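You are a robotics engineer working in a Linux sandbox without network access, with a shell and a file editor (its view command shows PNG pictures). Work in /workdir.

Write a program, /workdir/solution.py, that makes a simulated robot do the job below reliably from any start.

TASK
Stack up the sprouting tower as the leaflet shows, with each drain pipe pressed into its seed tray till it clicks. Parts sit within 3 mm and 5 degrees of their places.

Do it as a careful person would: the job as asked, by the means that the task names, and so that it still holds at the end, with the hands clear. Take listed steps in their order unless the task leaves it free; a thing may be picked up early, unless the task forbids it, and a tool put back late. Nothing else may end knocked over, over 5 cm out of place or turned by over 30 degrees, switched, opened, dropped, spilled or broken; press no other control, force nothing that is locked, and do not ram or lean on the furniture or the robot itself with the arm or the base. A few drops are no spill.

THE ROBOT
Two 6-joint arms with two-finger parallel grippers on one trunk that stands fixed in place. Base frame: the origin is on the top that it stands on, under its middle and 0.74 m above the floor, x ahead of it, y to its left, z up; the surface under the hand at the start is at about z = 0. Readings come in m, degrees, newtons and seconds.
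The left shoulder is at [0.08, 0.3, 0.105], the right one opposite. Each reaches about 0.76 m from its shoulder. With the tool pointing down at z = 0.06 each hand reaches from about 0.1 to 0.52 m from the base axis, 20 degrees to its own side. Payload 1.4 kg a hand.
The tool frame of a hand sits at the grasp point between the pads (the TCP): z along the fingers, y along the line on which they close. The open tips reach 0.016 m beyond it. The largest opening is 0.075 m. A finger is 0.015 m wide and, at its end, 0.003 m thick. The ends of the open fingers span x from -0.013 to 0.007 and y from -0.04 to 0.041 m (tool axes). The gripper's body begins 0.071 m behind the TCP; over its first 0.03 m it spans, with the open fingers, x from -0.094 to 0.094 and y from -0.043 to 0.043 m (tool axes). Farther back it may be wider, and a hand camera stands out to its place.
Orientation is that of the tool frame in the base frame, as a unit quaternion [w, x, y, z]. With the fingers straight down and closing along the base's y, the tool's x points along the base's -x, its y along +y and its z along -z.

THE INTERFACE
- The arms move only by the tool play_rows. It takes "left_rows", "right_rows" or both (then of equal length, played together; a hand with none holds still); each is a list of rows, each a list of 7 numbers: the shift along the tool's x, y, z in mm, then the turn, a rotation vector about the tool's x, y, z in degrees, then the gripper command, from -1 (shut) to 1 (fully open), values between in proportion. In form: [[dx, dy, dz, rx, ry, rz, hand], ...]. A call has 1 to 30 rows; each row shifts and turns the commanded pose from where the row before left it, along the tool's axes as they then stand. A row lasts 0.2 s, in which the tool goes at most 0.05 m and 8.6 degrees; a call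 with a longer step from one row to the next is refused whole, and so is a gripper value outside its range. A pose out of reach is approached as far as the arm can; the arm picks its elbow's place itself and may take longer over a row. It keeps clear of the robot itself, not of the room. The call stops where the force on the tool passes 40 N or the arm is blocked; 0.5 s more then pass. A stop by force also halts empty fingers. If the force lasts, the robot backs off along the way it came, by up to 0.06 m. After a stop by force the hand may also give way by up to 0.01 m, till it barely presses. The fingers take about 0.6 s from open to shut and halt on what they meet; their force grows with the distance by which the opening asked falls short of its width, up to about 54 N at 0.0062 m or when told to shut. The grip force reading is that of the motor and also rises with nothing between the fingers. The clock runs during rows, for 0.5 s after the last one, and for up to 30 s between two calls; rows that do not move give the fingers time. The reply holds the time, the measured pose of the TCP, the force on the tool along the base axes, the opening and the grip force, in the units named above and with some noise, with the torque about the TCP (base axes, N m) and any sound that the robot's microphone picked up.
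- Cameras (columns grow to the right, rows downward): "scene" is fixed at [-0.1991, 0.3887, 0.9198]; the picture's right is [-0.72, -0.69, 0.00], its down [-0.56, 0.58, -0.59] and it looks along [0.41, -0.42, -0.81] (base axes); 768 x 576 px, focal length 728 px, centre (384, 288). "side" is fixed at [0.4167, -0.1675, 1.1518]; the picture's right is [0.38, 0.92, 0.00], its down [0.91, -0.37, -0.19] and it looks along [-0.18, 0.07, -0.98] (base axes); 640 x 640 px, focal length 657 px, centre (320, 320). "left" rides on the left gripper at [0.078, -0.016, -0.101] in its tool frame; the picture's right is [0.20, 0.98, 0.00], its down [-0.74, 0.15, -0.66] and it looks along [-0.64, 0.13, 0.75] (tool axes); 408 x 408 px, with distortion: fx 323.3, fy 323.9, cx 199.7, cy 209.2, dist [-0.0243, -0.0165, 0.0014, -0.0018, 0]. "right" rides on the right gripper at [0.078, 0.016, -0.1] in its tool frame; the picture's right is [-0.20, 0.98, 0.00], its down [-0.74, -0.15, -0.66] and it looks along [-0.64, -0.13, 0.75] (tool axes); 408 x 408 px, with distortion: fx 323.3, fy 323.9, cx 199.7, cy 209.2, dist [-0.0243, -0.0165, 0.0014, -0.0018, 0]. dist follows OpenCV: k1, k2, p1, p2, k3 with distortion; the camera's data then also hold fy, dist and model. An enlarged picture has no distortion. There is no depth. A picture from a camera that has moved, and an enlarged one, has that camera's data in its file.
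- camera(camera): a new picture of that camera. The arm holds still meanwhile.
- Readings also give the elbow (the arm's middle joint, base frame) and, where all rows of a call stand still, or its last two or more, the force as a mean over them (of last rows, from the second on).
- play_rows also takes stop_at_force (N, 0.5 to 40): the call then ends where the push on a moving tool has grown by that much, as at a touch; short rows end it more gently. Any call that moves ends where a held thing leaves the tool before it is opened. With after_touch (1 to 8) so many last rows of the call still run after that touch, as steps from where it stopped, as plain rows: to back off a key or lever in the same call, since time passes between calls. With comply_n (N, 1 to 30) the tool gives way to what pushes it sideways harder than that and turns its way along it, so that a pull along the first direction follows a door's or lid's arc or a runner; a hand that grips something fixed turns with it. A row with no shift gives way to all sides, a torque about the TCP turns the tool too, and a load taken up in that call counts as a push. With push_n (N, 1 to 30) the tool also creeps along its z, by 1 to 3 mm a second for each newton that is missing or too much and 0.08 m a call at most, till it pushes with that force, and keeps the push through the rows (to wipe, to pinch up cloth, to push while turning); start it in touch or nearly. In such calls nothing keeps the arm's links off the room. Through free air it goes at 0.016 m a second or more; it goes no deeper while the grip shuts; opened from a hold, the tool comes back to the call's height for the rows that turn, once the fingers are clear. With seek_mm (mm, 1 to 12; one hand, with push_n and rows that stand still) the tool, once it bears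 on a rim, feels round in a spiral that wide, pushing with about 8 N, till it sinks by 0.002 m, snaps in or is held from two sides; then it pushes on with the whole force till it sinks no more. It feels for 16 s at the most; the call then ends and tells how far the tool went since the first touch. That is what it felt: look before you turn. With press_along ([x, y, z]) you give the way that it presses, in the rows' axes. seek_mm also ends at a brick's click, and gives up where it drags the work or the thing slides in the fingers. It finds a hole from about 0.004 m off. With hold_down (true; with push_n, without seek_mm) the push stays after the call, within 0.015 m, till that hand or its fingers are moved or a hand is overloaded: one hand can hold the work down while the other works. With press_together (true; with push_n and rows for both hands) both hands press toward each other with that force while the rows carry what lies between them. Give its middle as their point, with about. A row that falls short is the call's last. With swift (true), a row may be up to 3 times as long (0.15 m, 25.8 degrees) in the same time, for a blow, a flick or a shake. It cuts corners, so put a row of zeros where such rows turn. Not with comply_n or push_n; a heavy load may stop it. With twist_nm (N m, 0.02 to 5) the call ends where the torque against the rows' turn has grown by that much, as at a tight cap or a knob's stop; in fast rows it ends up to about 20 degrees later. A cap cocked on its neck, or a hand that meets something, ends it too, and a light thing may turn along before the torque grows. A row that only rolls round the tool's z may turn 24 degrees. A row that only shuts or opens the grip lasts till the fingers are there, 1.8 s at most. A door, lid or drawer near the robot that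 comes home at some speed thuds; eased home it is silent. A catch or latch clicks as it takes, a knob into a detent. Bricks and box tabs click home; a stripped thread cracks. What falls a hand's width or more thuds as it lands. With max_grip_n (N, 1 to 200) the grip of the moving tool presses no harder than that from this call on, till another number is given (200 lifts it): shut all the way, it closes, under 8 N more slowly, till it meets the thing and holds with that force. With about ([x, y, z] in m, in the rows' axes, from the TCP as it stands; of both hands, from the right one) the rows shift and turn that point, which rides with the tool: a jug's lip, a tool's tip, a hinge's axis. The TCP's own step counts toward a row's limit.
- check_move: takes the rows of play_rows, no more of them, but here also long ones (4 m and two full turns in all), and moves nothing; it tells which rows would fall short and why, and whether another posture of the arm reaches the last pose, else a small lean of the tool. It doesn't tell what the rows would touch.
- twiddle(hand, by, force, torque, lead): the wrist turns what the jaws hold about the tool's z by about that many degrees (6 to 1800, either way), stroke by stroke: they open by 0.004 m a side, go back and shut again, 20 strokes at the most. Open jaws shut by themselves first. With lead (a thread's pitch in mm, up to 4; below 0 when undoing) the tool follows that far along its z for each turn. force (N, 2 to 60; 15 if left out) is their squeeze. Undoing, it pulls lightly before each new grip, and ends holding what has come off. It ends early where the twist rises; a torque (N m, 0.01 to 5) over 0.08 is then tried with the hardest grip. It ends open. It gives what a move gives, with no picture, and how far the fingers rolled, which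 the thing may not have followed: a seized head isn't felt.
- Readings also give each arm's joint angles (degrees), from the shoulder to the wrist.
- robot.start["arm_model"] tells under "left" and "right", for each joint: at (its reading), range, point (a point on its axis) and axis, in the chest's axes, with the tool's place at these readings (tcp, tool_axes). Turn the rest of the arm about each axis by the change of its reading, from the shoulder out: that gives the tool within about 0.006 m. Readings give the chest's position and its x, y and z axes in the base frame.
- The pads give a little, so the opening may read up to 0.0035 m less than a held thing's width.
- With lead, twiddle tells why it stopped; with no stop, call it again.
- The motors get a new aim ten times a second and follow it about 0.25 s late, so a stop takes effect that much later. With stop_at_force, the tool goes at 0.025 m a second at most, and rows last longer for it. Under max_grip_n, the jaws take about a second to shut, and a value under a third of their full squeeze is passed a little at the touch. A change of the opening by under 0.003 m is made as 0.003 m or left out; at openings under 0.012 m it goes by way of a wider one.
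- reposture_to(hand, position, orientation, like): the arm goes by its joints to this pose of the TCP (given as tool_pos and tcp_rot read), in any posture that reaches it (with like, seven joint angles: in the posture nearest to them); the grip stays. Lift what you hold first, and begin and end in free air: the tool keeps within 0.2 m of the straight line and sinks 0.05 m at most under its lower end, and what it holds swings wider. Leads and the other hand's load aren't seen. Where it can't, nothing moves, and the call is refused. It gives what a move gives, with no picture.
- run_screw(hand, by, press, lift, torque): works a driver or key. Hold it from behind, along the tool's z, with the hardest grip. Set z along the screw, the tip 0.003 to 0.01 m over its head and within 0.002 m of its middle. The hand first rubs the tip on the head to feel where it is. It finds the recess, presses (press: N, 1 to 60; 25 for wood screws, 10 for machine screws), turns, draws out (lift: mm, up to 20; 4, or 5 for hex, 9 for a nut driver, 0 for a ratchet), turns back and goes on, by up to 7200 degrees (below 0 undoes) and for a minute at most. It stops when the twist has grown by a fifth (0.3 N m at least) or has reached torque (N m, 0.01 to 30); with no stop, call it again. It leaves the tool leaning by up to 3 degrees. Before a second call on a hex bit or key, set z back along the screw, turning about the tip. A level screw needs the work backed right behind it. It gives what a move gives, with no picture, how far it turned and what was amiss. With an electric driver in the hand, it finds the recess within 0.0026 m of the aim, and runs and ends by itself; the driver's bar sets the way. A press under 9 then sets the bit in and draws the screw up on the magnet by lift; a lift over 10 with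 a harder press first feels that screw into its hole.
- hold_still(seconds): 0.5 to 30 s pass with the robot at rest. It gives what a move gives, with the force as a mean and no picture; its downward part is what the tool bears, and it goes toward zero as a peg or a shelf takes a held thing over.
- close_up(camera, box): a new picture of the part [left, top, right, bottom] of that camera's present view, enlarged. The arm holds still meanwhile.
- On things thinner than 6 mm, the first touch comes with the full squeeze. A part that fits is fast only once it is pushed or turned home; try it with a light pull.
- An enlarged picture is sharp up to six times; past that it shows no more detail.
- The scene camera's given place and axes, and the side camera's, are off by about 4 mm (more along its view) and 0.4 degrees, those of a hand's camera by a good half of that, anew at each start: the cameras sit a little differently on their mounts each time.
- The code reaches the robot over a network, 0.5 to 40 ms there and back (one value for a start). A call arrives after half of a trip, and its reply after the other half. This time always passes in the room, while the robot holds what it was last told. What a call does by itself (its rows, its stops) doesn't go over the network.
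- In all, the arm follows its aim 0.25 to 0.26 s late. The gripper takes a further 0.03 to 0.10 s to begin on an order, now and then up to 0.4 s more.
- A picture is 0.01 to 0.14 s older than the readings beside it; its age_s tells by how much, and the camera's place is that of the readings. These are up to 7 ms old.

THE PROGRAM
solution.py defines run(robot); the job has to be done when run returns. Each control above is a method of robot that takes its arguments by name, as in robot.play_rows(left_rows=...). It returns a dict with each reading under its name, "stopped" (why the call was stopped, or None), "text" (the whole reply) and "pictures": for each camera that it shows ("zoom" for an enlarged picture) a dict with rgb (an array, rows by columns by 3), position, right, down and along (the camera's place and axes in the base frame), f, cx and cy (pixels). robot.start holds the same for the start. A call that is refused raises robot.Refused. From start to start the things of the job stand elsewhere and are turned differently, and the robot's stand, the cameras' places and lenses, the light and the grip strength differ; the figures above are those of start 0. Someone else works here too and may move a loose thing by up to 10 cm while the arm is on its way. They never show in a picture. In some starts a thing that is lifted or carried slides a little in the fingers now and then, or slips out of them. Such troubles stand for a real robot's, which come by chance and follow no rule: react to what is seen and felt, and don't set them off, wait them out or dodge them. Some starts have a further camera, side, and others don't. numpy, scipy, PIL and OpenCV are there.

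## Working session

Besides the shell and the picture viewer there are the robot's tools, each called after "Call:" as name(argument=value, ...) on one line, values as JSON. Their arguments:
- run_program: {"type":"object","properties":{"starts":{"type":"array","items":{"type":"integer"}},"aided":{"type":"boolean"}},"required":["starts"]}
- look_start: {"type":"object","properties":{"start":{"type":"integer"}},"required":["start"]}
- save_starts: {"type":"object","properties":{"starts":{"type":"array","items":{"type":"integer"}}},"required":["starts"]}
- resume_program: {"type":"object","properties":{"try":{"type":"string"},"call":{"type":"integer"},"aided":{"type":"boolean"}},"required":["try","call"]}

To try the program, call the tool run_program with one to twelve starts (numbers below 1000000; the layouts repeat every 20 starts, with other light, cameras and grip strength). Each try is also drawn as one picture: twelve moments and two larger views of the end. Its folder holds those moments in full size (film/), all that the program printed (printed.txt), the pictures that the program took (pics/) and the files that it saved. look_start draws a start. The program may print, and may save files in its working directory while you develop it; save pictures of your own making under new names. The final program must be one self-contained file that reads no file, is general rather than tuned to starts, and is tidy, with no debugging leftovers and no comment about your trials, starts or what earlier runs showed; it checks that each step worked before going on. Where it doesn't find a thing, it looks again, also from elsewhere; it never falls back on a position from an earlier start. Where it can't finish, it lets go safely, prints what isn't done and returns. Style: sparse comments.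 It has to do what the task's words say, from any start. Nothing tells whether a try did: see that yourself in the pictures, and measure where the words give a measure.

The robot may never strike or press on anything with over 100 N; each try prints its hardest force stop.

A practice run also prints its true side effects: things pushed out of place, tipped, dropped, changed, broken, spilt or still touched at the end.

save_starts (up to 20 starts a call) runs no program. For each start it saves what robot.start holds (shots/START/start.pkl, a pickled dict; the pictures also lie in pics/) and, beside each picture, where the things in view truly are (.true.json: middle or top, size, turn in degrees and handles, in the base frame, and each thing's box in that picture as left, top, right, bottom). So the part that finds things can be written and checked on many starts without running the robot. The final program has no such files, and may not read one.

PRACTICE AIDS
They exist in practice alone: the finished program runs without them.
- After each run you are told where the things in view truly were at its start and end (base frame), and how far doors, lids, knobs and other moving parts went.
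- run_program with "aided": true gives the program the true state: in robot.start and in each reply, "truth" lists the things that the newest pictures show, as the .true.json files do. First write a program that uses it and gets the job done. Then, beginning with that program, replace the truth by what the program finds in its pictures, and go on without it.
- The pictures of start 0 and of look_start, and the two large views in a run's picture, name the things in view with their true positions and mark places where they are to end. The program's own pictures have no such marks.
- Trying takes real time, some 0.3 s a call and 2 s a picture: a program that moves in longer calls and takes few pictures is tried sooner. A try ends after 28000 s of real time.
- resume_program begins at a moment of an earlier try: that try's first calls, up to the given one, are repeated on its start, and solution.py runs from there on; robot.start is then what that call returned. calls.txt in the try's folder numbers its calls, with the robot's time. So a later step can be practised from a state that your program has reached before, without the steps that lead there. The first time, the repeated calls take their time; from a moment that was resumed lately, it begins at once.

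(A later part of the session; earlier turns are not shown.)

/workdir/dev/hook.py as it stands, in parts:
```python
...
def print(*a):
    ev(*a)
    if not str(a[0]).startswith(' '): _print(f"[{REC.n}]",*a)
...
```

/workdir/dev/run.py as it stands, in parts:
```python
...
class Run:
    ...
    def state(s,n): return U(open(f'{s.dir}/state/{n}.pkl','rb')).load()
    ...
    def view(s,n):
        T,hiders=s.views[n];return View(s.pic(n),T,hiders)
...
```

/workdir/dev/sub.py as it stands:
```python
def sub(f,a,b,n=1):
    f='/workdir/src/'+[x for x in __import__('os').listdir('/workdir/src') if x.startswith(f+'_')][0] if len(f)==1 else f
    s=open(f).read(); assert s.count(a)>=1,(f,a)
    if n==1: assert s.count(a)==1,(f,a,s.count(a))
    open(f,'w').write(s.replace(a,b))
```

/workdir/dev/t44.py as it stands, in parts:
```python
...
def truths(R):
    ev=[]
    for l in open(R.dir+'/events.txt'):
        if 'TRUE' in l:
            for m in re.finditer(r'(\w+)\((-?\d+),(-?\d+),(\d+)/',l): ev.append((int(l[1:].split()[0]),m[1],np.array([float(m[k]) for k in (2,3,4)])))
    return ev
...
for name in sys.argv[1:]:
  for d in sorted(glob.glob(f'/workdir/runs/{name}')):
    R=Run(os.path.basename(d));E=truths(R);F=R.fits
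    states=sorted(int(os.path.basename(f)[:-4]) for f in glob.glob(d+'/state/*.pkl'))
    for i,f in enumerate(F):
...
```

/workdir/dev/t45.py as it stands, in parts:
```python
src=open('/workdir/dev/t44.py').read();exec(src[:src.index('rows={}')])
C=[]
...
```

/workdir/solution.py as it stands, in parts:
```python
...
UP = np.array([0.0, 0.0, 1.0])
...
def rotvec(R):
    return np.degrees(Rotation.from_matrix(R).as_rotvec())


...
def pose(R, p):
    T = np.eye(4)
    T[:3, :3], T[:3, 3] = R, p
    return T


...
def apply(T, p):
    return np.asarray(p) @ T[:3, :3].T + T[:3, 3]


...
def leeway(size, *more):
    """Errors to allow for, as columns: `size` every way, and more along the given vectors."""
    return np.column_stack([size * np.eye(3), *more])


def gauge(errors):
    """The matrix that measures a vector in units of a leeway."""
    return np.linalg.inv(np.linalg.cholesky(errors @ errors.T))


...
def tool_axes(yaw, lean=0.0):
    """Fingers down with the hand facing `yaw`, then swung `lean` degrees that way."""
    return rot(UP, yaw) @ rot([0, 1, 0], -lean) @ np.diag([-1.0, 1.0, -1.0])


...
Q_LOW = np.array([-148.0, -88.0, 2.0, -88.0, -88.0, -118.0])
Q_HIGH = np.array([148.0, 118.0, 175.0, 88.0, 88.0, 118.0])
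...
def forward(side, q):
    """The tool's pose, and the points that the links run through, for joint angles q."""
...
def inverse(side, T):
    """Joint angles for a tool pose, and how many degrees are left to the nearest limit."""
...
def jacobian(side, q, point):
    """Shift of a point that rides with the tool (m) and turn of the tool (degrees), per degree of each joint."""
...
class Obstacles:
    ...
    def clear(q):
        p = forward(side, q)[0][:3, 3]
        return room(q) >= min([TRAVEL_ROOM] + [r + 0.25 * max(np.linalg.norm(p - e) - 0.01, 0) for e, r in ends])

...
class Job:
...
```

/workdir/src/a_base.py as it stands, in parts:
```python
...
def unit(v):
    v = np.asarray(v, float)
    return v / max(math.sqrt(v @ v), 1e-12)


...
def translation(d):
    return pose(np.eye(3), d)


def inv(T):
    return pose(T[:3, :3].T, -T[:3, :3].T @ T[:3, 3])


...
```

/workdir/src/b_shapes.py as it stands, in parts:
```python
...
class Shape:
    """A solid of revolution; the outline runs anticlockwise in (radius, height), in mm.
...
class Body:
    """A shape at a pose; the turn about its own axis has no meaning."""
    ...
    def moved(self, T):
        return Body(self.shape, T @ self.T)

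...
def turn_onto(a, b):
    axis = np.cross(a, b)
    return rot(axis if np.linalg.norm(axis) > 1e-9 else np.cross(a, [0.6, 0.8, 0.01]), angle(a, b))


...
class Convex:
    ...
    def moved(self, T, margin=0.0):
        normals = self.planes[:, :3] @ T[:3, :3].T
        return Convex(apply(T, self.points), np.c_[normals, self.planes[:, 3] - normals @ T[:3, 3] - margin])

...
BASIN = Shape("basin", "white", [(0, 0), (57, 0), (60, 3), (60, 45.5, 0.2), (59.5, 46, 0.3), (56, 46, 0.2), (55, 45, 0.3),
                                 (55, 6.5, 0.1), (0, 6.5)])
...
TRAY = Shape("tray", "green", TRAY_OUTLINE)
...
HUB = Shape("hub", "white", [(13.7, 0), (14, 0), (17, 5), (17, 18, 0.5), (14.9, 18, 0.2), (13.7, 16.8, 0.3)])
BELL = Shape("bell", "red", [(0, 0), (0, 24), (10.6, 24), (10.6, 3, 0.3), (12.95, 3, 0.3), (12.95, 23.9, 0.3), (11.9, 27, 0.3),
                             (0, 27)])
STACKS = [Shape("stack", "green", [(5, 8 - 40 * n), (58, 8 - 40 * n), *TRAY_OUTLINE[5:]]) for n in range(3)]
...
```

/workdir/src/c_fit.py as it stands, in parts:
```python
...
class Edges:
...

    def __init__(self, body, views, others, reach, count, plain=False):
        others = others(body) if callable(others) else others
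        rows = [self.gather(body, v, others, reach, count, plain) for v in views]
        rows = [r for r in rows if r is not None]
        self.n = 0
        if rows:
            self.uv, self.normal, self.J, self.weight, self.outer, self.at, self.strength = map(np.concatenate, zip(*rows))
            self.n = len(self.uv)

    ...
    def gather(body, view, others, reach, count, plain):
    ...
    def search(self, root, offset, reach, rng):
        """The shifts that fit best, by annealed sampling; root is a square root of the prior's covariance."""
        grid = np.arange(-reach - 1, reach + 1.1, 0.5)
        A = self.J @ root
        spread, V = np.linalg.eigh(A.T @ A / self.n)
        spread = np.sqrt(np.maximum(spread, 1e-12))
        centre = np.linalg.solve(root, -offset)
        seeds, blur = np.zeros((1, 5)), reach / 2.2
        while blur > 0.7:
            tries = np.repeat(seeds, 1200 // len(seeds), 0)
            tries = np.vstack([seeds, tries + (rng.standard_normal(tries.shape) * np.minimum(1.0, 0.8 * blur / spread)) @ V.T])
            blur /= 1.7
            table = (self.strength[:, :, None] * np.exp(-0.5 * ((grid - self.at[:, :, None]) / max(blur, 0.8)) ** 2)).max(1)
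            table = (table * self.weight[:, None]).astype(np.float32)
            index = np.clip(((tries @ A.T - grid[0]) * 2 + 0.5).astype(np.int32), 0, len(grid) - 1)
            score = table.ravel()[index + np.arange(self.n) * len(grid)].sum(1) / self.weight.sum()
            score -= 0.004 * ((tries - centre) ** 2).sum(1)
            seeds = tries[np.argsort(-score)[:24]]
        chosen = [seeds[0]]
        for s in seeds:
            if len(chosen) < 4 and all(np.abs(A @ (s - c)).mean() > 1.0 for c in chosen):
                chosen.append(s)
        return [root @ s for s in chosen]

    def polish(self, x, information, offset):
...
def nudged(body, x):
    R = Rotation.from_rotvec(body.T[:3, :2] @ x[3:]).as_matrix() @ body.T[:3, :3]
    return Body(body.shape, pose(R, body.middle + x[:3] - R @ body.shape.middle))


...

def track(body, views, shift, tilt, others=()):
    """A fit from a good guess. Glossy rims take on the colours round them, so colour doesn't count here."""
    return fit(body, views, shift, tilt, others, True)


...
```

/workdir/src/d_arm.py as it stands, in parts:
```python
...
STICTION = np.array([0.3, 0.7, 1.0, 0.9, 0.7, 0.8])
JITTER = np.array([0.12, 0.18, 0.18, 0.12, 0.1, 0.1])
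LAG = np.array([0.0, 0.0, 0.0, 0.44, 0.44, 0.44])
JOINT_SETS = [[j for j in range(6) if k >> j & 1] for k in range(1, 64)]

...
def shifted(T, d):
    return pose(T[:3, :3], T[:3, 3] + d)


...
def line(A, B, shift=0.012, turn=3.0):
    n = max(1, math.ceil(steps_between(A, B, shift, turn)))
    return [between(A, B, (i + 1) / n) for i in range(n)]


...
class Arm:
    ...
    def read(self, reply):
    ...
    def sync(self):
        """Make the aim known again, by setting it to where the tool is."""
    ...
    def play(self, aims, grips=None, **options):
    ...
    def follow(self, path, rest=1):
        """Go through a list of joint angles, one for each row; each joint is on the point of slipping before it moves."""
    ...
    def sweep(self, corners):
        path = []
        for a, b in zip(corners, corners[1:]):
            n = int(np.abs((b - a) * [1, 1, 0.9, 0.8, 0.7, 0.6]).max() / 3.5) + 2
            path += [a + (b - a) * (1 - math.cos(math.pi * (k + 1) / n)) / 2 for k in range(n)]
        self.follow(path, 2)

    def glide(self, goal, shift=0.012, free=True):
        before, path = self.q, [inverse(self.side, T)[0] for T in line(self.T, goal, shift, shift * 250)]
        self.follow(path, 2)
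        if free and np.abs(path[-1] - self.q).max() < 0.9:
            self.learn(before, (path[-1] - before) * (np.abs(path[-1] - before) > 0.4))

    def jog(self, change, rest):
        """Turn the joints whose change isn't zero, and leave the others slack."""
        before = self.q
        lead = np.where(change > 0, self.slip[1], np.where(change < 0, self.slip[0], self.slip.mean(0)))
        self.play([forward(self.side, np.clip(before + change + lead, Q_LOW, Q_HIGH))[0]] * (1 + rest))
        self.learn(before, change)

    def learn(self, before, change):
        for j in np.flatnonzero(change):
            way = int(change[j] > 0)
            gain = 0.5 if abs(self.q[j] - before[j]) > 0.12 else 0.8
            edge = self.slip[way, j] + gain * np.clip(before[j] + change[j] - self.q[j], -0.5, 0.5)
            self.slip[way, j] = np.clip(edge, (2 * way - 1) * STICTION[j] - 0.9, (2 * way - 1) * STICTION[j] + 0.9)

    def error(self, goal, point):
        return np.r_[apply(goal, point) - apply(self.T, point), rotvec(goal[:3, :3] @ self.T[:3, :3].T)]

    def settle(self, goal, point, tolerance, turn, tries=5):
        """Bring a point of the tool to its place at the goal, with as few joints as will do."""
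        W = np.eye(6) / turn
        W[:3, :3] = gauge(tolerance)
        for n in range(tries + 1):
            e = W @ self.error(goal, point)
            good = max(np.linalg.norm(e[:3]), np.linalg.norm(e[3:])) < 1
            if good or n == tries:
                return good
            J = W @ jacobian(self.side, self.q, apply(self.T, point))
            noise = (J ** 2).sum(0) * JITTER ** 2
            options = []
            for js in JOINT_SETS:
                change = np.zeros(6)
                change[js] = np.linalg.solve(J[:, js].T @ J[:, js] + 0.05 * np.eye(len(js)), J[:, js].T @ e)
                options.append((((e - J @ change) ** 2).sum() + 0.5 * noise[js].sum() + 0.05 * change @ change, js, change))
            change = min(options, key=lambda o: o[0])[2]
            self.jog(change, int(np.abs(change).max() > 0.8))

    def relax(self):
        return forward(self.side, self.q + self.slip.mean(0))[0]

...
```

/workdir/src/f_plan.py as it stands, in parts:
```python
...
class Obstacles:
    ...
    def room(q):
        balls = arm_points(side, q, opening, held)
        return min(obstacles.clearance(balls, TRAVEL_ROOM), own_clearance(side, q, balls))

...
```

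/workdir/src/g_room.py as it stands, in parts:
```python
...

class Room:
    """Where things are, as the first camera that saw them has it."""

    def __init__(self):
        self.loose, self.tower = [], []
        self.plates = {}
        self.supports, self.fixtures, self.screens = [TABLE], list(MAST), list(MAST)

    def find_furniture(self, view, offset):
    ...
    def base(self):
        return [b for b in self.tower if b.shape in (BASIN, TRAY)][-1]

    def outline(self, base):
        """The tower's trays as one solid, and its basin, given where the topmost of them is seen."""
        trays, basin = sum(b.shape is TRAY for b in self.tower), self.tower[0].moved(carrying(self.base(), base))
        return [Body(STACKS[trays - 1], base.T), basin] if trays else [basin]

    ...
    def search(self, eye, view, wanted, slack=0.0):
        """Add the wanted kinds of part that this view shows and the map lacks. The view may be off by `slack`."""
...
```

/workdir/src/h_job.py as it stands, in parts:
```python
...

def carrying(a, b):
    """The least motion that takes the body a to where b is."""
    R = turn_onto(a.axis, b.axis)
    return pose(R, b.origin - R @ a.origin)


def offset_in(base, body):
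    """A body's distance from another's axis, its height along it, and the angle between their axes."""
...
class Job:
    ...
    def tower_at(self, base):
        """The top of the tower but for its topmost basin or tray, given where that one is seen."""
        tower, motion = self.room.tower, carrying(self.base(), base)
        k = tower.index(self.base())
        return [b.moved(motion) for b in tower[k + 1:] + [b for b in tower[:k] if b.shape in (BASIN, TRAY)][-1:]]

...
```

View /tmp/m.png

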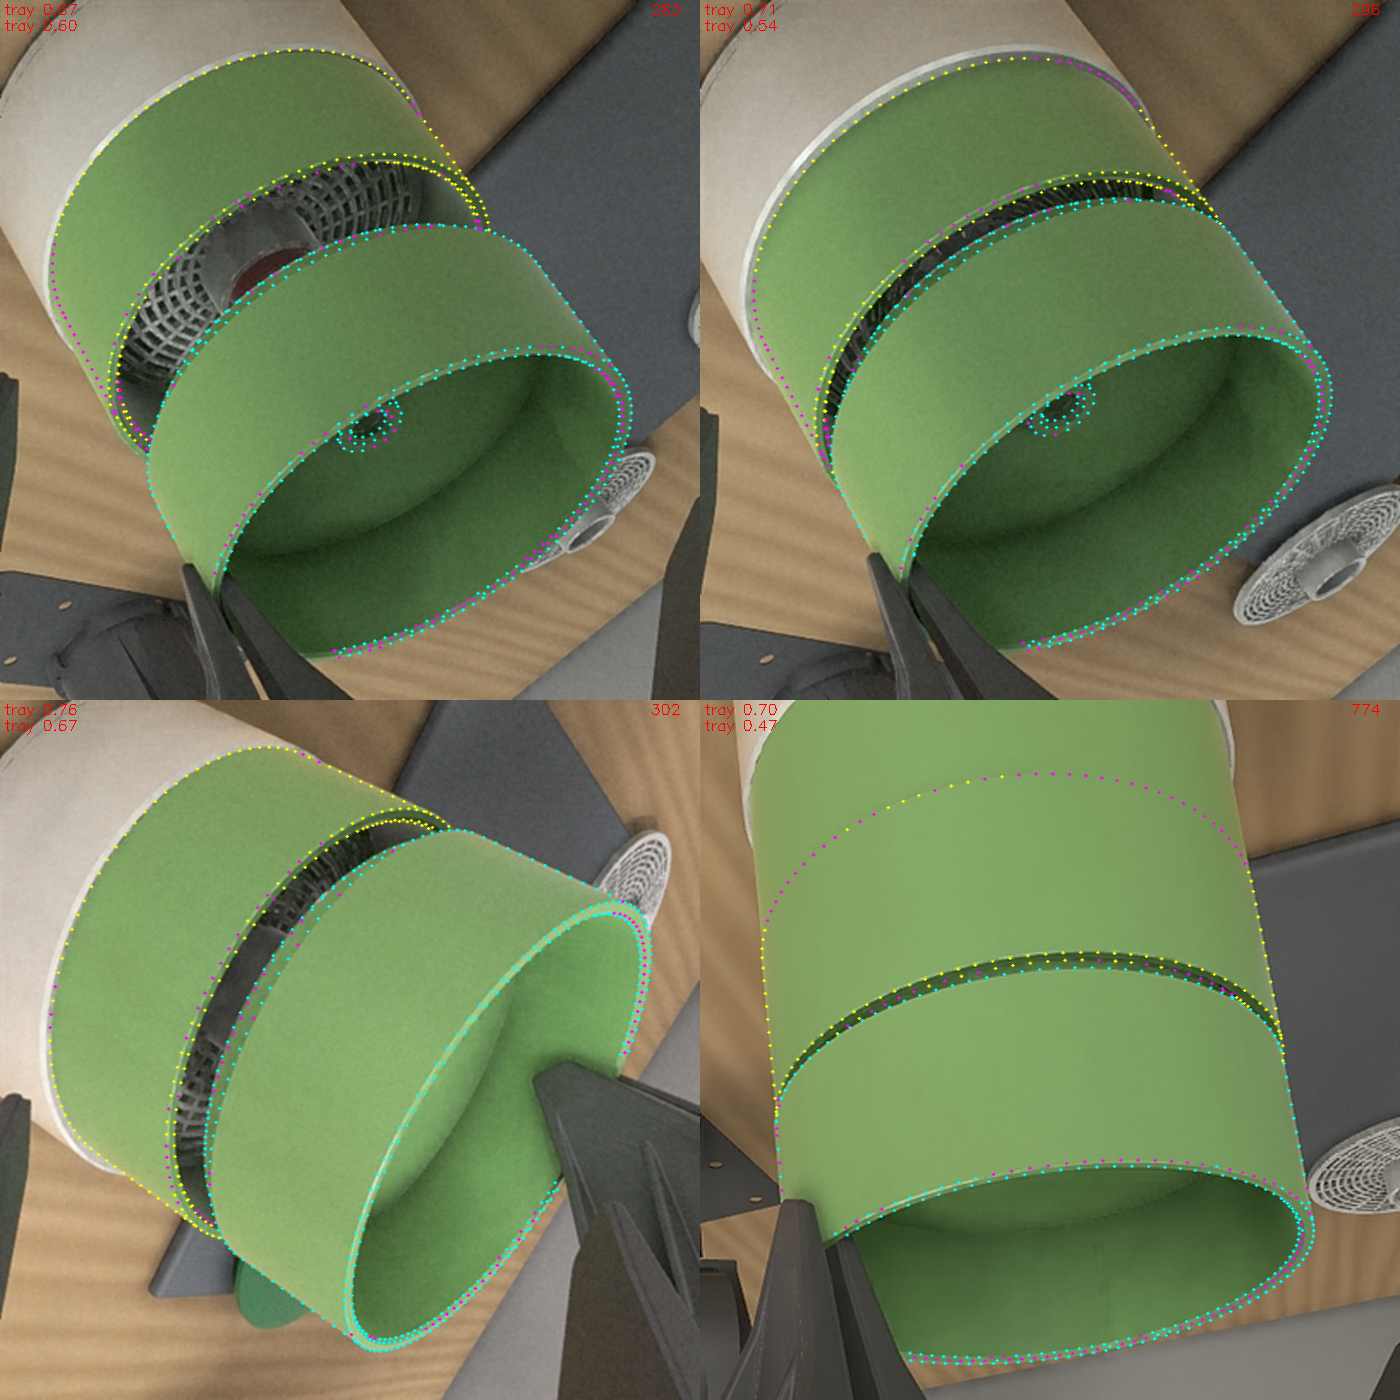

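```bash
cd /workdir && cat > /tmp/e3.py <<'E'
exec(open('/workdir/dev/sub.py').read())
s=open('/workdir/src/d_arm.py').read()
a=s.index('    def glide(');b=s.index('    def relax(')
s=s[:a]+'''    def glide(self, goal, shift=0.012, free=True):
        before, path = self.q, [inverse(self.side, T)[0] for T in line(self.T, goal, shift, shift * 250)]
        self.follow(path, 2)
        if free and np.abs(path[-1] - self.q).max() < 0.6:
            self.learn(before, 0.4)

    def learn(self, before, least):
        lead = self.lead()
        for j in np.flatnonzero(np.abs(self.q - before) > least):
            way = int(self.q[j] > before[j])
            usual = (2 * way - 1) * STICTION[j]
            self.slip[way, j] = np.clip((self.slip[way, j] + lead[j]) / 2, usual - 0.6, usual + 0.6)

    def nudge(self, e, J):
        """A small step against the error e, by the joints that will do it most surely; J is their effect on it."""
        before, lead, options = self.q, self.lead(), []
        for js in JOINT_SETS:
            change = np.zeros(6)
            change[js] = np.linalg.solve(J[:, js].T @ J[:, js] + 0.05 * np.eye(len(js)), J[:, js].T @ e)
            way = np.sign(change)
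            slack = np.maximum(way * (np.where(way > 0, self.slip[1], self.slip[0]) - lead) - SHY * JITTER, 0) * np.abs(way)
            noise = (J ** 2).sum(0) * (JITTER * np.where(slack > 0.1, 1, 0.6)) ** 2
            options.append((((e - J @ change) ** 2).sum() + 0.5 * noise[js].sum() + 0.05 * change @ change, js, way * slack + GAIN * change))
        lead = np.clip(lead + min(options, key=lambda o: o[0])[2], self.slip[0] - 1.2, self.slip[1] + 1.2)
        self.play([forward(self.side, np.clip(before + lead, Q_LOW, Q_HIGH))[0]])
        self.learn(before, 0.15)

    def error(self, goal, point):
        return np.r_[apply(goal, point) - apply(self.T, point), rotvec(goal[:3, :3] @ self.T[:3, :3].T)]

    def settle(self, goal, point, tolerance, turn, tries=9):
        """Bring a point of the tool to its place at the goal."""
        W = np.eye(6) / turn
        W[:3, :3] = gauge(tolerance)
        for _ in range(tries):
            e = W @ self.error(goal, point)
            if max(np.linalg.norm(e[:3]), np.linalg.norm(e[3:])) < 1:
                return
            self.nudge(e, W @ jacobian(self.side, self.q, apply(self.T, point)))

    def creep(self, goal, way, point, tolerance, turn):
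        """Go to the goal along a straight line that runs that way; False if something holds the tool up."""
        length = self.error(goal, point)[:3] @ way
        for left in np.linspace(length, 0, max(math.ceil(length / STRIDE), 1) + 1)[1:]:
            self.settle(shifted(goal, -way * left), point, tolerance, turn, 4)
            if self.error(goal, point)[:3] @ way > left + 0.0025:
                return False
        return True

'''+s[b:]
s=s.replace("JOINT_SETS =","SHY, GAIN, STRIDE = 0.8, 0.85, 0.002\nJOINT_SETS =")
open('/workdir/src/d_arm.py','w').write(s)
E
python3 /tmp/e3.py; cat > dev/p7.py <<'E'

def run(robot):
    global SHY,GAIN
    job=Job(robot);arm=job.right;arm.sync();tip=np.array([0,0,0.025]);rng=np.random.default_rng(0)
    T0=pose(tool_axes(38,14),[0.27,-0.13,0.13]);arm.sweep([arm.q,inverse('right',T0)[0]])
    trace=[];play=arm.play
    def logged(*a,**k): play(*a,**k);trace.append(apply(arm.T,tip))
    arm.play=logged
    for SHY,GAIN in ((0.8,0.85),(0,0.85),(1.5,0.7),(0.5,0.6)):
        N=[];X=[];D=[];M=[];Z=[]
        for k in range(5):
            T=shifted(T0,rng.uniform(-0.015,0.015,3));arm.glide(shifted(T,UP*0.02));arm.glide(T,0.005)
            for i in range(2):
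                G=shifted(T,rng.normal(size=3)*0.001*i);trace.clear();e0=np.linalg.norm(arm.error(G,tip)[:2])
                arm.settle(G,tip,leeway(0.0004,UP*0.001),1.2);N.append(len(trace))
                X.append((e0,max([np.linalg.norm((p-apply(G,tip))[:2]) for p in trace],default=0),np.linalg.norm(arm.error(G,tip)[:2])))
            G=shifted(G,-UP*0.012);trace.clear();ok=arm.creep(G,-UP,tip,leeway(0.0006,UP*0.0008),1.2)
            d=[np.linalg.norm((p-apply(G,tip))[:2])*1e3 for p in trace];D.append(max(d));M+=d;Z.append(len(d) if ok else -1)
        print(SHY,GAIN,'n',N,'start/max/end',np.round(np.mean(X,0)*1e3,2),np.round(np.max(X,0)*1e3,2),'creep',Z,np.round(D,1),np.round(np.mean(M),2))
E
cat src/*.py dev/p7.py > solution.py
```

```text
(no output)
```

Call:
run_program(starts=[20,21], aided=true)

```text
start 20: the program ran to its end; ended at 514 s after 609 calls; force stops 0; side effects: none; picture: runs/016_start20/film.png
truly, at the start (base frame, m): sprouter basin middle [0.261, -0.133, 0.023], turned -29.0 degrees; seed tray middle [0.245, 0.259, 0.031], turned 52.0 degrees; seed mesh middle [0.387, -0.303, 0.017], turned -90.0 degrees; siphon bell middle [0.191, 0.123, 0.022], turned -147.0 degrees; seed tray middle [0.452, 0.25, 0.029], turned 93.0 degrees; seed mesh middle [0.382, -0.492, 0.017], turned -115.0 degrees; siphon bell middle [0.214, 0.073, 0.022], turned -138.0 degrees; seed tray middle [0.387, 0.043, 0.032], turned -90.0 degrees; seed mesh middle [0.172, -0.484, 0.016], turned -130.0 degrees; siphon bell middle [0.434, 0.133, 0.022], turned 91.0 degrees; sprouter lid middle [0.243, -0.303, 0.024], turned -90.0 degrees; drain pipe middle [0.21, 0.029, 0.015], turned -40.0 degrees; drain pipe middle [0.356, 0.153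, 0.015], turned -44.0 degrees; drain pipe middle [0.306, 0.014, 0.015], turned -38.0 degrees; sprouting tower mesh board middle [0.315, -0.375, 0.004], turned -90.0 degrees; sprouting tower tray board middle [0.315, 0.115, 0.009], turned -90.0 degrees
truly, at the end (base frame, m): sprouter basin middle [0.261, -0.133, 0.023], turned -29.0 degrees; seed tray middle [0.245, 0.259, 0.031], turned 52.0 degrees; seed mesh middle [0.387, -0.303, 0.017], turned -90.0 degrees; siphon bell middle [0.191, 0.123, 0.022], turned -147.0 degrees; seed tray middle [0.452, 0.25, 0.029], turned 93.0 degrees; seed mesh middle [0.382, -0.492, 0.017], turned -115.0 degrees; siphon bell middle [0.214, 0.073, 0.022], turned -138.0 degrees; seed tray middle [0.387, 0.043, 0.032], turned -90.0 degrees; seed mesh middle [0.172, -0.484, 0.016], turned -130.0 degrees; siphon bell middle [0.434, 0.133, 0.022], turned 91.0 degrees; sprouter lid middle [0.243, -0.303, 0.024], turned -90.0 degrees; drain pipe middle [0.21, 0.029, 0.015], turned -40.0 degrees; drain pipe middle [0.356, 0.153, 0.015], turned -44.0 degrees; drain pipe middle [0.306, 0.014, 0.015], turned -38.0 degrees; sprouting tower tray board middle [0.315, 0.115, 0.009], turned -90.0 degrees; sprouting tower mesh board middle [0.315, -0.375, 0.004], turned -90.0 degrees
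0.8 0.85 n [1, 2, 9, 4, 2, 9, 5, 9, 5, 5] start/max/end [1.17 0.98 0.33] [1.86 1.38 0.78] creep [17, 21, 17, 19, 18] [2.2 1.3 3.3 1.  1.1] 0.67
0 0.85 n [4, 5, 1, 2, 2, 9, 4, 9, 9, 8] start/max/end [1.23 0.86 0.33] [2.3  1.49 0.86] creep [22, 19, 15, 17, 23] [1.2 1.3 1.7 1.4 2.5] 0.63
1.5 0.7 n [2, 6, 7, 5, 4, 9, 3, 6, 0, 7] start/max/end [0.79 0.82 0.28] [1.53 1.4  0.37] creep [17, 15, 17, 17, 18] [1.5 1.4 2.6 1.4 1.6] 0.62
0.5 0.6 n [7, 9, 4, 2, 3, 9, 1, 9, 4, 1] start/max/end [0.89 0.98 0.27] [2.59 2.22 0.52] creep [20, 21, 20, 18, 14] [1.8 1.3 1.1 1.7 1. ] 0.57

start 21: the program ran to its end; ended at 447 s after 555 calls; force stops 0; side effects: none; picture: runs/016_start21/film.png
truly, at the start (base frame, m): sprouter basin middle [0.286, -0.124, 0.023], turned -90.0 degrees; seed tray middle [0.248, 0.21, 0.031], turned -18.0 degrees; seed mesh middle [0.411, -0.3, 0.017], turned -90.0 degrees; siphon bell middle [0.281, 0.089, 0.022], turned -176.0 degrees; seed tray middle [0.496, 0.255, 0.029], turned -10.0 degrees; seed mesh middle [0.39, -0.453, 0.017], turned -174.0 degrees; siphon bell middle [0.202, 0.085, 0.013], turned 79.0 degrees; seed tray middle [0.437, 0.043, 0.032], turned -90.0 degrees; seed mesh middle [0.224, -0.516, 0.016], turned 57.0 degrees; siphon bell middle [0.272, -0.009, 0.022], turned 148.0 degrees; sprouter lid middle [0.223, -0.294, 0.024], turned -54.0 degrees; drain pipe middle [0.35, 0.031, 0.015], turned 156.0 degrees; drain pipe middle [0.287, 0.052, 0.015], turned 149.0 degrees; drain pipe middle [0.32, -0.001, 0.022], turned -90.0 degrees; sprouting tower mesh board middle [0.339, -0.372, 0.004], turned -90.0 degrees; sprouting tower tray board middle [0.365, 0.115, 0.009], turned -90.0 degrees
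truly, at the end (base frame, m): sprouter basin middle [0.286, -0.124, 0.023], turned -90.0 degrees; seed tray middle [0.248, 0.21, 0.031], turned -18.0 degrees; seed mesh middle [0.411, -0.3, 0.017], turned -90.0 degrees; siphon bell middle [0.281, 0.089, 0.022], turned -176.0 degrees; seed tray middle [0.496, 0.255, 0.029], turned -10.0 degrees; seed mesh middle [0.39, -0.453, 0.017], turned -174.0 degrees; siphon bell middle [0.202, 0.085, 0.013], turned 79.0 degrees; seed tray middle [0.437, 0.043, 0.032], turned -90.0 degrees; seed mesh middle [0.224, -0.516, 0.016], turned 57.0 degrees; siphon bell middle [0.272, -0.009, 0.022], turned 148.0 degrees; sprouter lid middle [0.223, -0.294, 0.024], turned -54.0 degrees; drain pipe middle [0.35, 0.031, 0.015], turned 156.0 degrees; drain pipe middle [0.287, 0.052, 0.015], turned 149.0 degrees; drain pipe middle [0.32, -0.001, 0.022], turned -90.0 degrees; sprouting tower tray board middle [0.365, 0.115, 0.009], turned -90.0 degrees; sprouting tower mesh board middle [0.339, -0.372, 0.004], turned -90.0 degrees
0.8 0.85 n [3, 1, 3, 9, 5, 1, 9, 2, 1, 3] start/max/end [0.9  0.61 0.24] [1.77 0.98 0.41] creep [19, 18, 14, 23, 17] [2.1 2.4 0.9 2.  1. ] 0.65
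0 0.85 n [0, 4, 3, 4, 0, 4, 3, 2, 0, 2] start/max/end [0.97 0.62 0.22] [2.05 1.19 0.36] creep [21, 12, 13, 22, 18] [1.6 1.3 1.7 2.5 1.4] 0.56
1.5 0.7 n [1, 3, 0, 4, 9, 7, 4, 9, 1, 5] start/max/end [1.02 0.92 0.36] [2.17 1.91 0.8 ] creep [17, 19, 19, 17, 17] [1.1 1.6 1.  1.  1.6] 0.51
0.5 0.6 n [9, 4, 2, 3, 8, 1, 4, 9, 6, 5] start/max/end [1.11 1.07 0.43] [2.41 2.09 1.68] creep [19, 17, 20, 17, 21] [1.6 2.  1.2 1.5 1.5] 0.51
```

```bash
cd /workdir && cat > /tmp/e4.py <<'E'
exec(open('/workdir/dev/sub.py').read())
sub('c',"seeds, blur = np.zeros((1, 5)), reach / 2.2","seeds, blur = np.zeros((1, len(root))), reach / 2.2")
sub('c','''    def __init__(self, body, views, others, reach, count, plain=False):
        others = others(body) if callable(others) else others
        rows = [self.gather(body, v, others, reach, count, plain) for v in views]
        rows = [r for r in rows if r is not None]
''','''    def __init__(self, body, views, others, reach, count, plain=False):
        others = others(body) if callable(others) else others
        self.join([self.gather(body, v, others, reach, count, plain) for v in views])

    def join(self, rows):
        rows = [r for r in rows if r is not None]
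''')
sub('c','''def track(body''','''class StackEdges(Edges):
    """The edges of several bodies; each has a matrix that gives its share of a common motion."""

    def __init__(self, bodies, shares, views, others, reach):
        rows = [(self.gather(b, v, [o for o in bodies + others if o is not b], reach, 220, True), share)
                for b, share in zip(bodies, shares) for v in views]
        self.join([(*r[:2], r[2] @ share, *r[3:]) for r, share in rows if r is not None])


def fit_stack(bodies, views, others):
    """Fit bodies that stand on one another, the topmost first: they keep their heights, and each has a little play.

    Gives the bodies and the support for them.
    """
    R, shares = bodies[0].T[:3, :2], []
    for k, body in enumerate(bodies):
        share = np.eye(5, 3 + 2 * len(bodies))
        share[:3, 3:5] = np.cross(R.T, body.middle - bodies[0].middle).T
        share[:3, 5:5 + 2 * k] = np.tile(R, k)
        shares.append(share)
    root = np.diag([0.002] * 3 + [math.radians(1)] * 2 + [0.0008] * (2 * len(bodies) - 2))
    information, offset, rng = np.linalg.inv(root @ root), np.zeros(len(root)), np.random.default_rng(0)
    for reach in (9, 4, 3):
        edges = StackEdges(bodies, shares, views, others(bodies[0]), reach)
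        if edges.n < 12:
            return bodies, 0.0
        starts = edges.search(root, offset, reach, rng) if reach > 4 else [0 * offset]
        score, x, _ = max((edges.polish(x, information, offset) for x in starts), key=lambda r: r[0])
        bodies, offset = [nudged(b, share @ x) for b, share in zip(bodies, shares)], offset + x
    return bodies, (score - 0.3) * edges.weight.sum()


def track(body''')
sub('b','''BELL = Shape("bell", "red", [(0, 0), (0, 24), (10.6, 24), (10.6, 3, 0.3), (12.95, 3, 0.3), (12.95, 23.9, 0.3), (11.9, 27, 0.3),
                             (0, 27)])''','''BELL = Shape("bell", "red", [(0, 0), (0, 22), (10.7, 22), (10.7, 0.8, 0.3), (13.05, 0.8, 0.3), (13.05, 21.9, 0.3), (11.95, 25, 0.3),
                             (0, 25)])''')
sub('g','''    def outline(self''','''    def tiers(self, base):
        """The trays and the basin from the top down, given where the topmost of them is seen."""
        return [b.moved(carrying(self.base(), base)) for b in self.tower[::-1] if b.shape in (BASIN, TRAY)]

    def outline(self''')
sub('g','''        trays, basin = sum(b.shape is TRAY for b in self.tower), self.tower[0].moved(carrying(self.base(), base))
        return [Body(STACKS[trays - 1], base.T), basin] if trays else [basin]''','''        *trays, basin = self.tiers(base)
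        return [Body(STACKS[len(trays) - 1], base.T), basin] if trays else [basin]''')
sub('g','''class Room:''','''def carrying(a, b):
    """The least motion that takes the body a to where b is."""
    R = turn_onto(a.axis, b.axis)
    return pose(R, b.origin - R @ a.origin)


class Room:''')
sub('h','''def carrying(a, b):
    """The least motion that takes the body a to where b is."""
    R = turn_onto(a.axis, b.axis)
    return pose(R, b.origin - R @ a.origin)


''','')
E
python3 /tmp/e4.py; cat > dev/t46.py <<'E'
src=open('/workdir/dev/t44.py').read();exec(src[:src.index('rows={}')])
import time
out=[]
for d in sorted(glob.glob('/workdir/runs/'+sys.argv[1])):
    R=Run(os.path.basename(d));E=truths(R);F=R.fits
    states=sorted(int(os.path.basename(f)[:-4]) for f in glob.glob(d+'/state/*.pkl'))
    for i,f in enumerate(F):
        if f['caller']=='refind' and F[i-1]['caller']=='refind' and F[i-1]['n']==f['n']:
            n=f['n'][0];s0=max(s for s in states if s<=n);job=R.state(s0);tier=sum(b.shape is TRAY for b in job.room.tower)
            seen=F[i+2]['out'];views=[R.view(n),R.view(n+1)];views[0].hiders=views[1].hiders
            bz=(23,62,102,142)[tier];tb=[v for k,nm,v in E if k<=n and nm=='tray' and v[2]==bz][-1] if tier else np.array([0,0,23.])
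            th=[v for k,nm,v in E if k<=n+1 and nm==seen.shape.name and v[2]>bz+30 and k>s0]
            if not th: continue
            t=time.time();base=f['out'];ray=base.middle-views[0].eye
            res=[fit_stack(job.room.tiers(base.moved(translation(ray*s))),views,lambda b:[seen]+[x for x in job.tower_at(b) if x.shape not in (TRAY,BASIN)]) for s in (0,-0.02,0.02)]
            B,sup=max(res,key=lambda r:r[1]);top=B[0];M=turn_onto(top.axis,UP);h=unit(M@ray*[1,1,0]);A=np.array([h,np.cross(UP,h),UP])
            e1=A@(M@(seen.middle-top.middle)*1e3-(th[-1]-tb));e2=A@(M@(top.middle-B[-1].middle)*1e3-(tb-[0,0,23]))
            old=F[i+3]['out'];e0=A@(turn_onto(old.axis,UP)@(seen.middle-old.middle)*1e3-(th[-1]-tb))
            print(d[-2:],n,tier,'held-top',e1.round(1),'old',e0.round(1),'top-basin',e2.round(1)[:2],'true',(A@tb)[:2].round(1),[round(r[1]) for r in res],round(time.time()-t,1));out.append([*e1,*e0,*e2[:2]])
print(np.mean(out,0),np.std(out,0))
E
python3 dev/t46.py '014*'
```

```text
20 82 0 held-top [-0.1  0.1 -0.1] old [-0.2  0.1 -0.1] top-basin [0. 0.] true [0. 0.] [146, 145, 145] 0.1
20 366 1 held-top [ 1.4  0.4 -0.5] old [ 1.1  0.4 -0.3] top-basin [-1.2 -0.3] true [ 0.5 -0.9] [148, 148, 146] 0.2
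20 746 2 held-top [ 1.7  0.4 -0.6] old [ 1.5  0.4 -0.4] top-basin [-0.4 -0.2] true [-2.  -0.3] [147, 147, 143] 0.3
20 1009 3 held-top [ 1.4 -0.5  0. ] old [ 0.8 -0.5  0.3] top-basin [ 0.2 -0.2] true [-2.8  1.5] [130, 133, 128] 0.3
21 282 1 held-top [ 0.5  0.8 -0.3] old [-5.6  1.   5.3] top-basin [-0.1  0.1] true [-1.  -0.3] [138, 142, 102] 0.2
21 325 1 held-top [ 1.6 -0.3  0.1] old [-1.8 -0.6  2.8] top-basin [-3.3  0.5] true [ 1.3 -0.6] [135, 135, 111] 0.2
21 387 1 held-top [-0.4 -0.2 -0.6] old [-0.7 -1.6  1.3] top-basin [-0.9 -0. ] true [ 1.3 -0.6] [124, 121, 119] 0.2
21 440 1 held-top [1.5 0.1 0.1] old [ 2.6 -0.8  0.1] top-basin [-1.1  0.2] true [ 1. -1.] [146, 146, 147] 0.2
21 704 2 held-top [ 0.8 -0.  -0.9] old [ 0.7  0.  -0.8] top-basin [-0.7 -0.6] true [0. 0.] [119, 118, 118] 0.3
21 1119 3 held-top [-0.1 -0.1 -0.1] old [-0.3 -0.  -0.2] top-basin [1.2 0.3] true [-2.1  0.7] [99, 100, 98] 0.3
24 77 0 held-top [-0.7  0.1  0.3] old [-0.7  0.2  0.3] top-basin [0. 0.] true [0. 0.] [122, 121, 120] 0.1
24 284 1 held-top [ 1.7 -0.  -0.6] old [ 1.3 -0.1 -0.3] top-basin [-0.5  0.2] true [-0.1  1. ] [164, 165, 156] 0.2
24 339 1 held-top [-0.9 -0.1  1.3] old [-3.2 -0.5  3.8] top-basin [ 0.  -0.5] true [0.9 0.4] [126, 125, 129] 0.2
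24 396 1 held-top [ 0.4  0.6 -0.3] old [-0.4  0.6  0.5] top-basin [-0.1 -1. ] true [-0.8  1.8] [143, 144, 143] 0.2
24 438 1 held-top [ 1.3 -1.4  0.6] old [ 1.1 -1.5  0.8] top-basin [-2.9  0.4] true [ 1.3 -0.6] [130, 129, 125] 0.2
24 742 2 held-top [ 1.   0.4 -0.6] old [ 0.8  0.4 -0.3] top-basin [ 0.2 -0. ] true [0. 0.] [134, 132, 133] 0.2
24 1008 3 held-top [ 0.9 -0.6  0.3] old [ 1.  -0.7  0.1] top-basin [-0.6  1.3] true [ 0.8 -2.1] [147, 146, 147] 0.3
26 71 0 held-top [ 0.9  0.9 -0.2] old [ 0.8  0.9 -0.1] top-basin [0. 0.] true [0. 0.] [116, 114, 114] 0.1
26 261 1 held-top [-0.   0.9 -0.2] old [-0.2  0.7  0.1] top-basin [0.7 0.3] true [-1.4  0.2] [139, 138, 137] 0.2
26 501 2 held-top [ 0.9 -0.1 -0.5] old [0.1 0.  0.3] top-basin [-2.1  0.5] true [ 0.3 -2. ] [174, 172, 169] 0.3
26 797 3 held-top [ 2.1  0.3 -1.1] old [ 1.5  0.3 -0.6] top-basin [-1.7  0.4] true [ 0.3 -3. ] [174, 174, 172] 0.3
[ 0.75  0.07 -0.19  0.02 -0.06  0.61 -0.63  0.07] [0.84 0.53 0.52 1.76 0.68 1.5  1.08 0.46]
```

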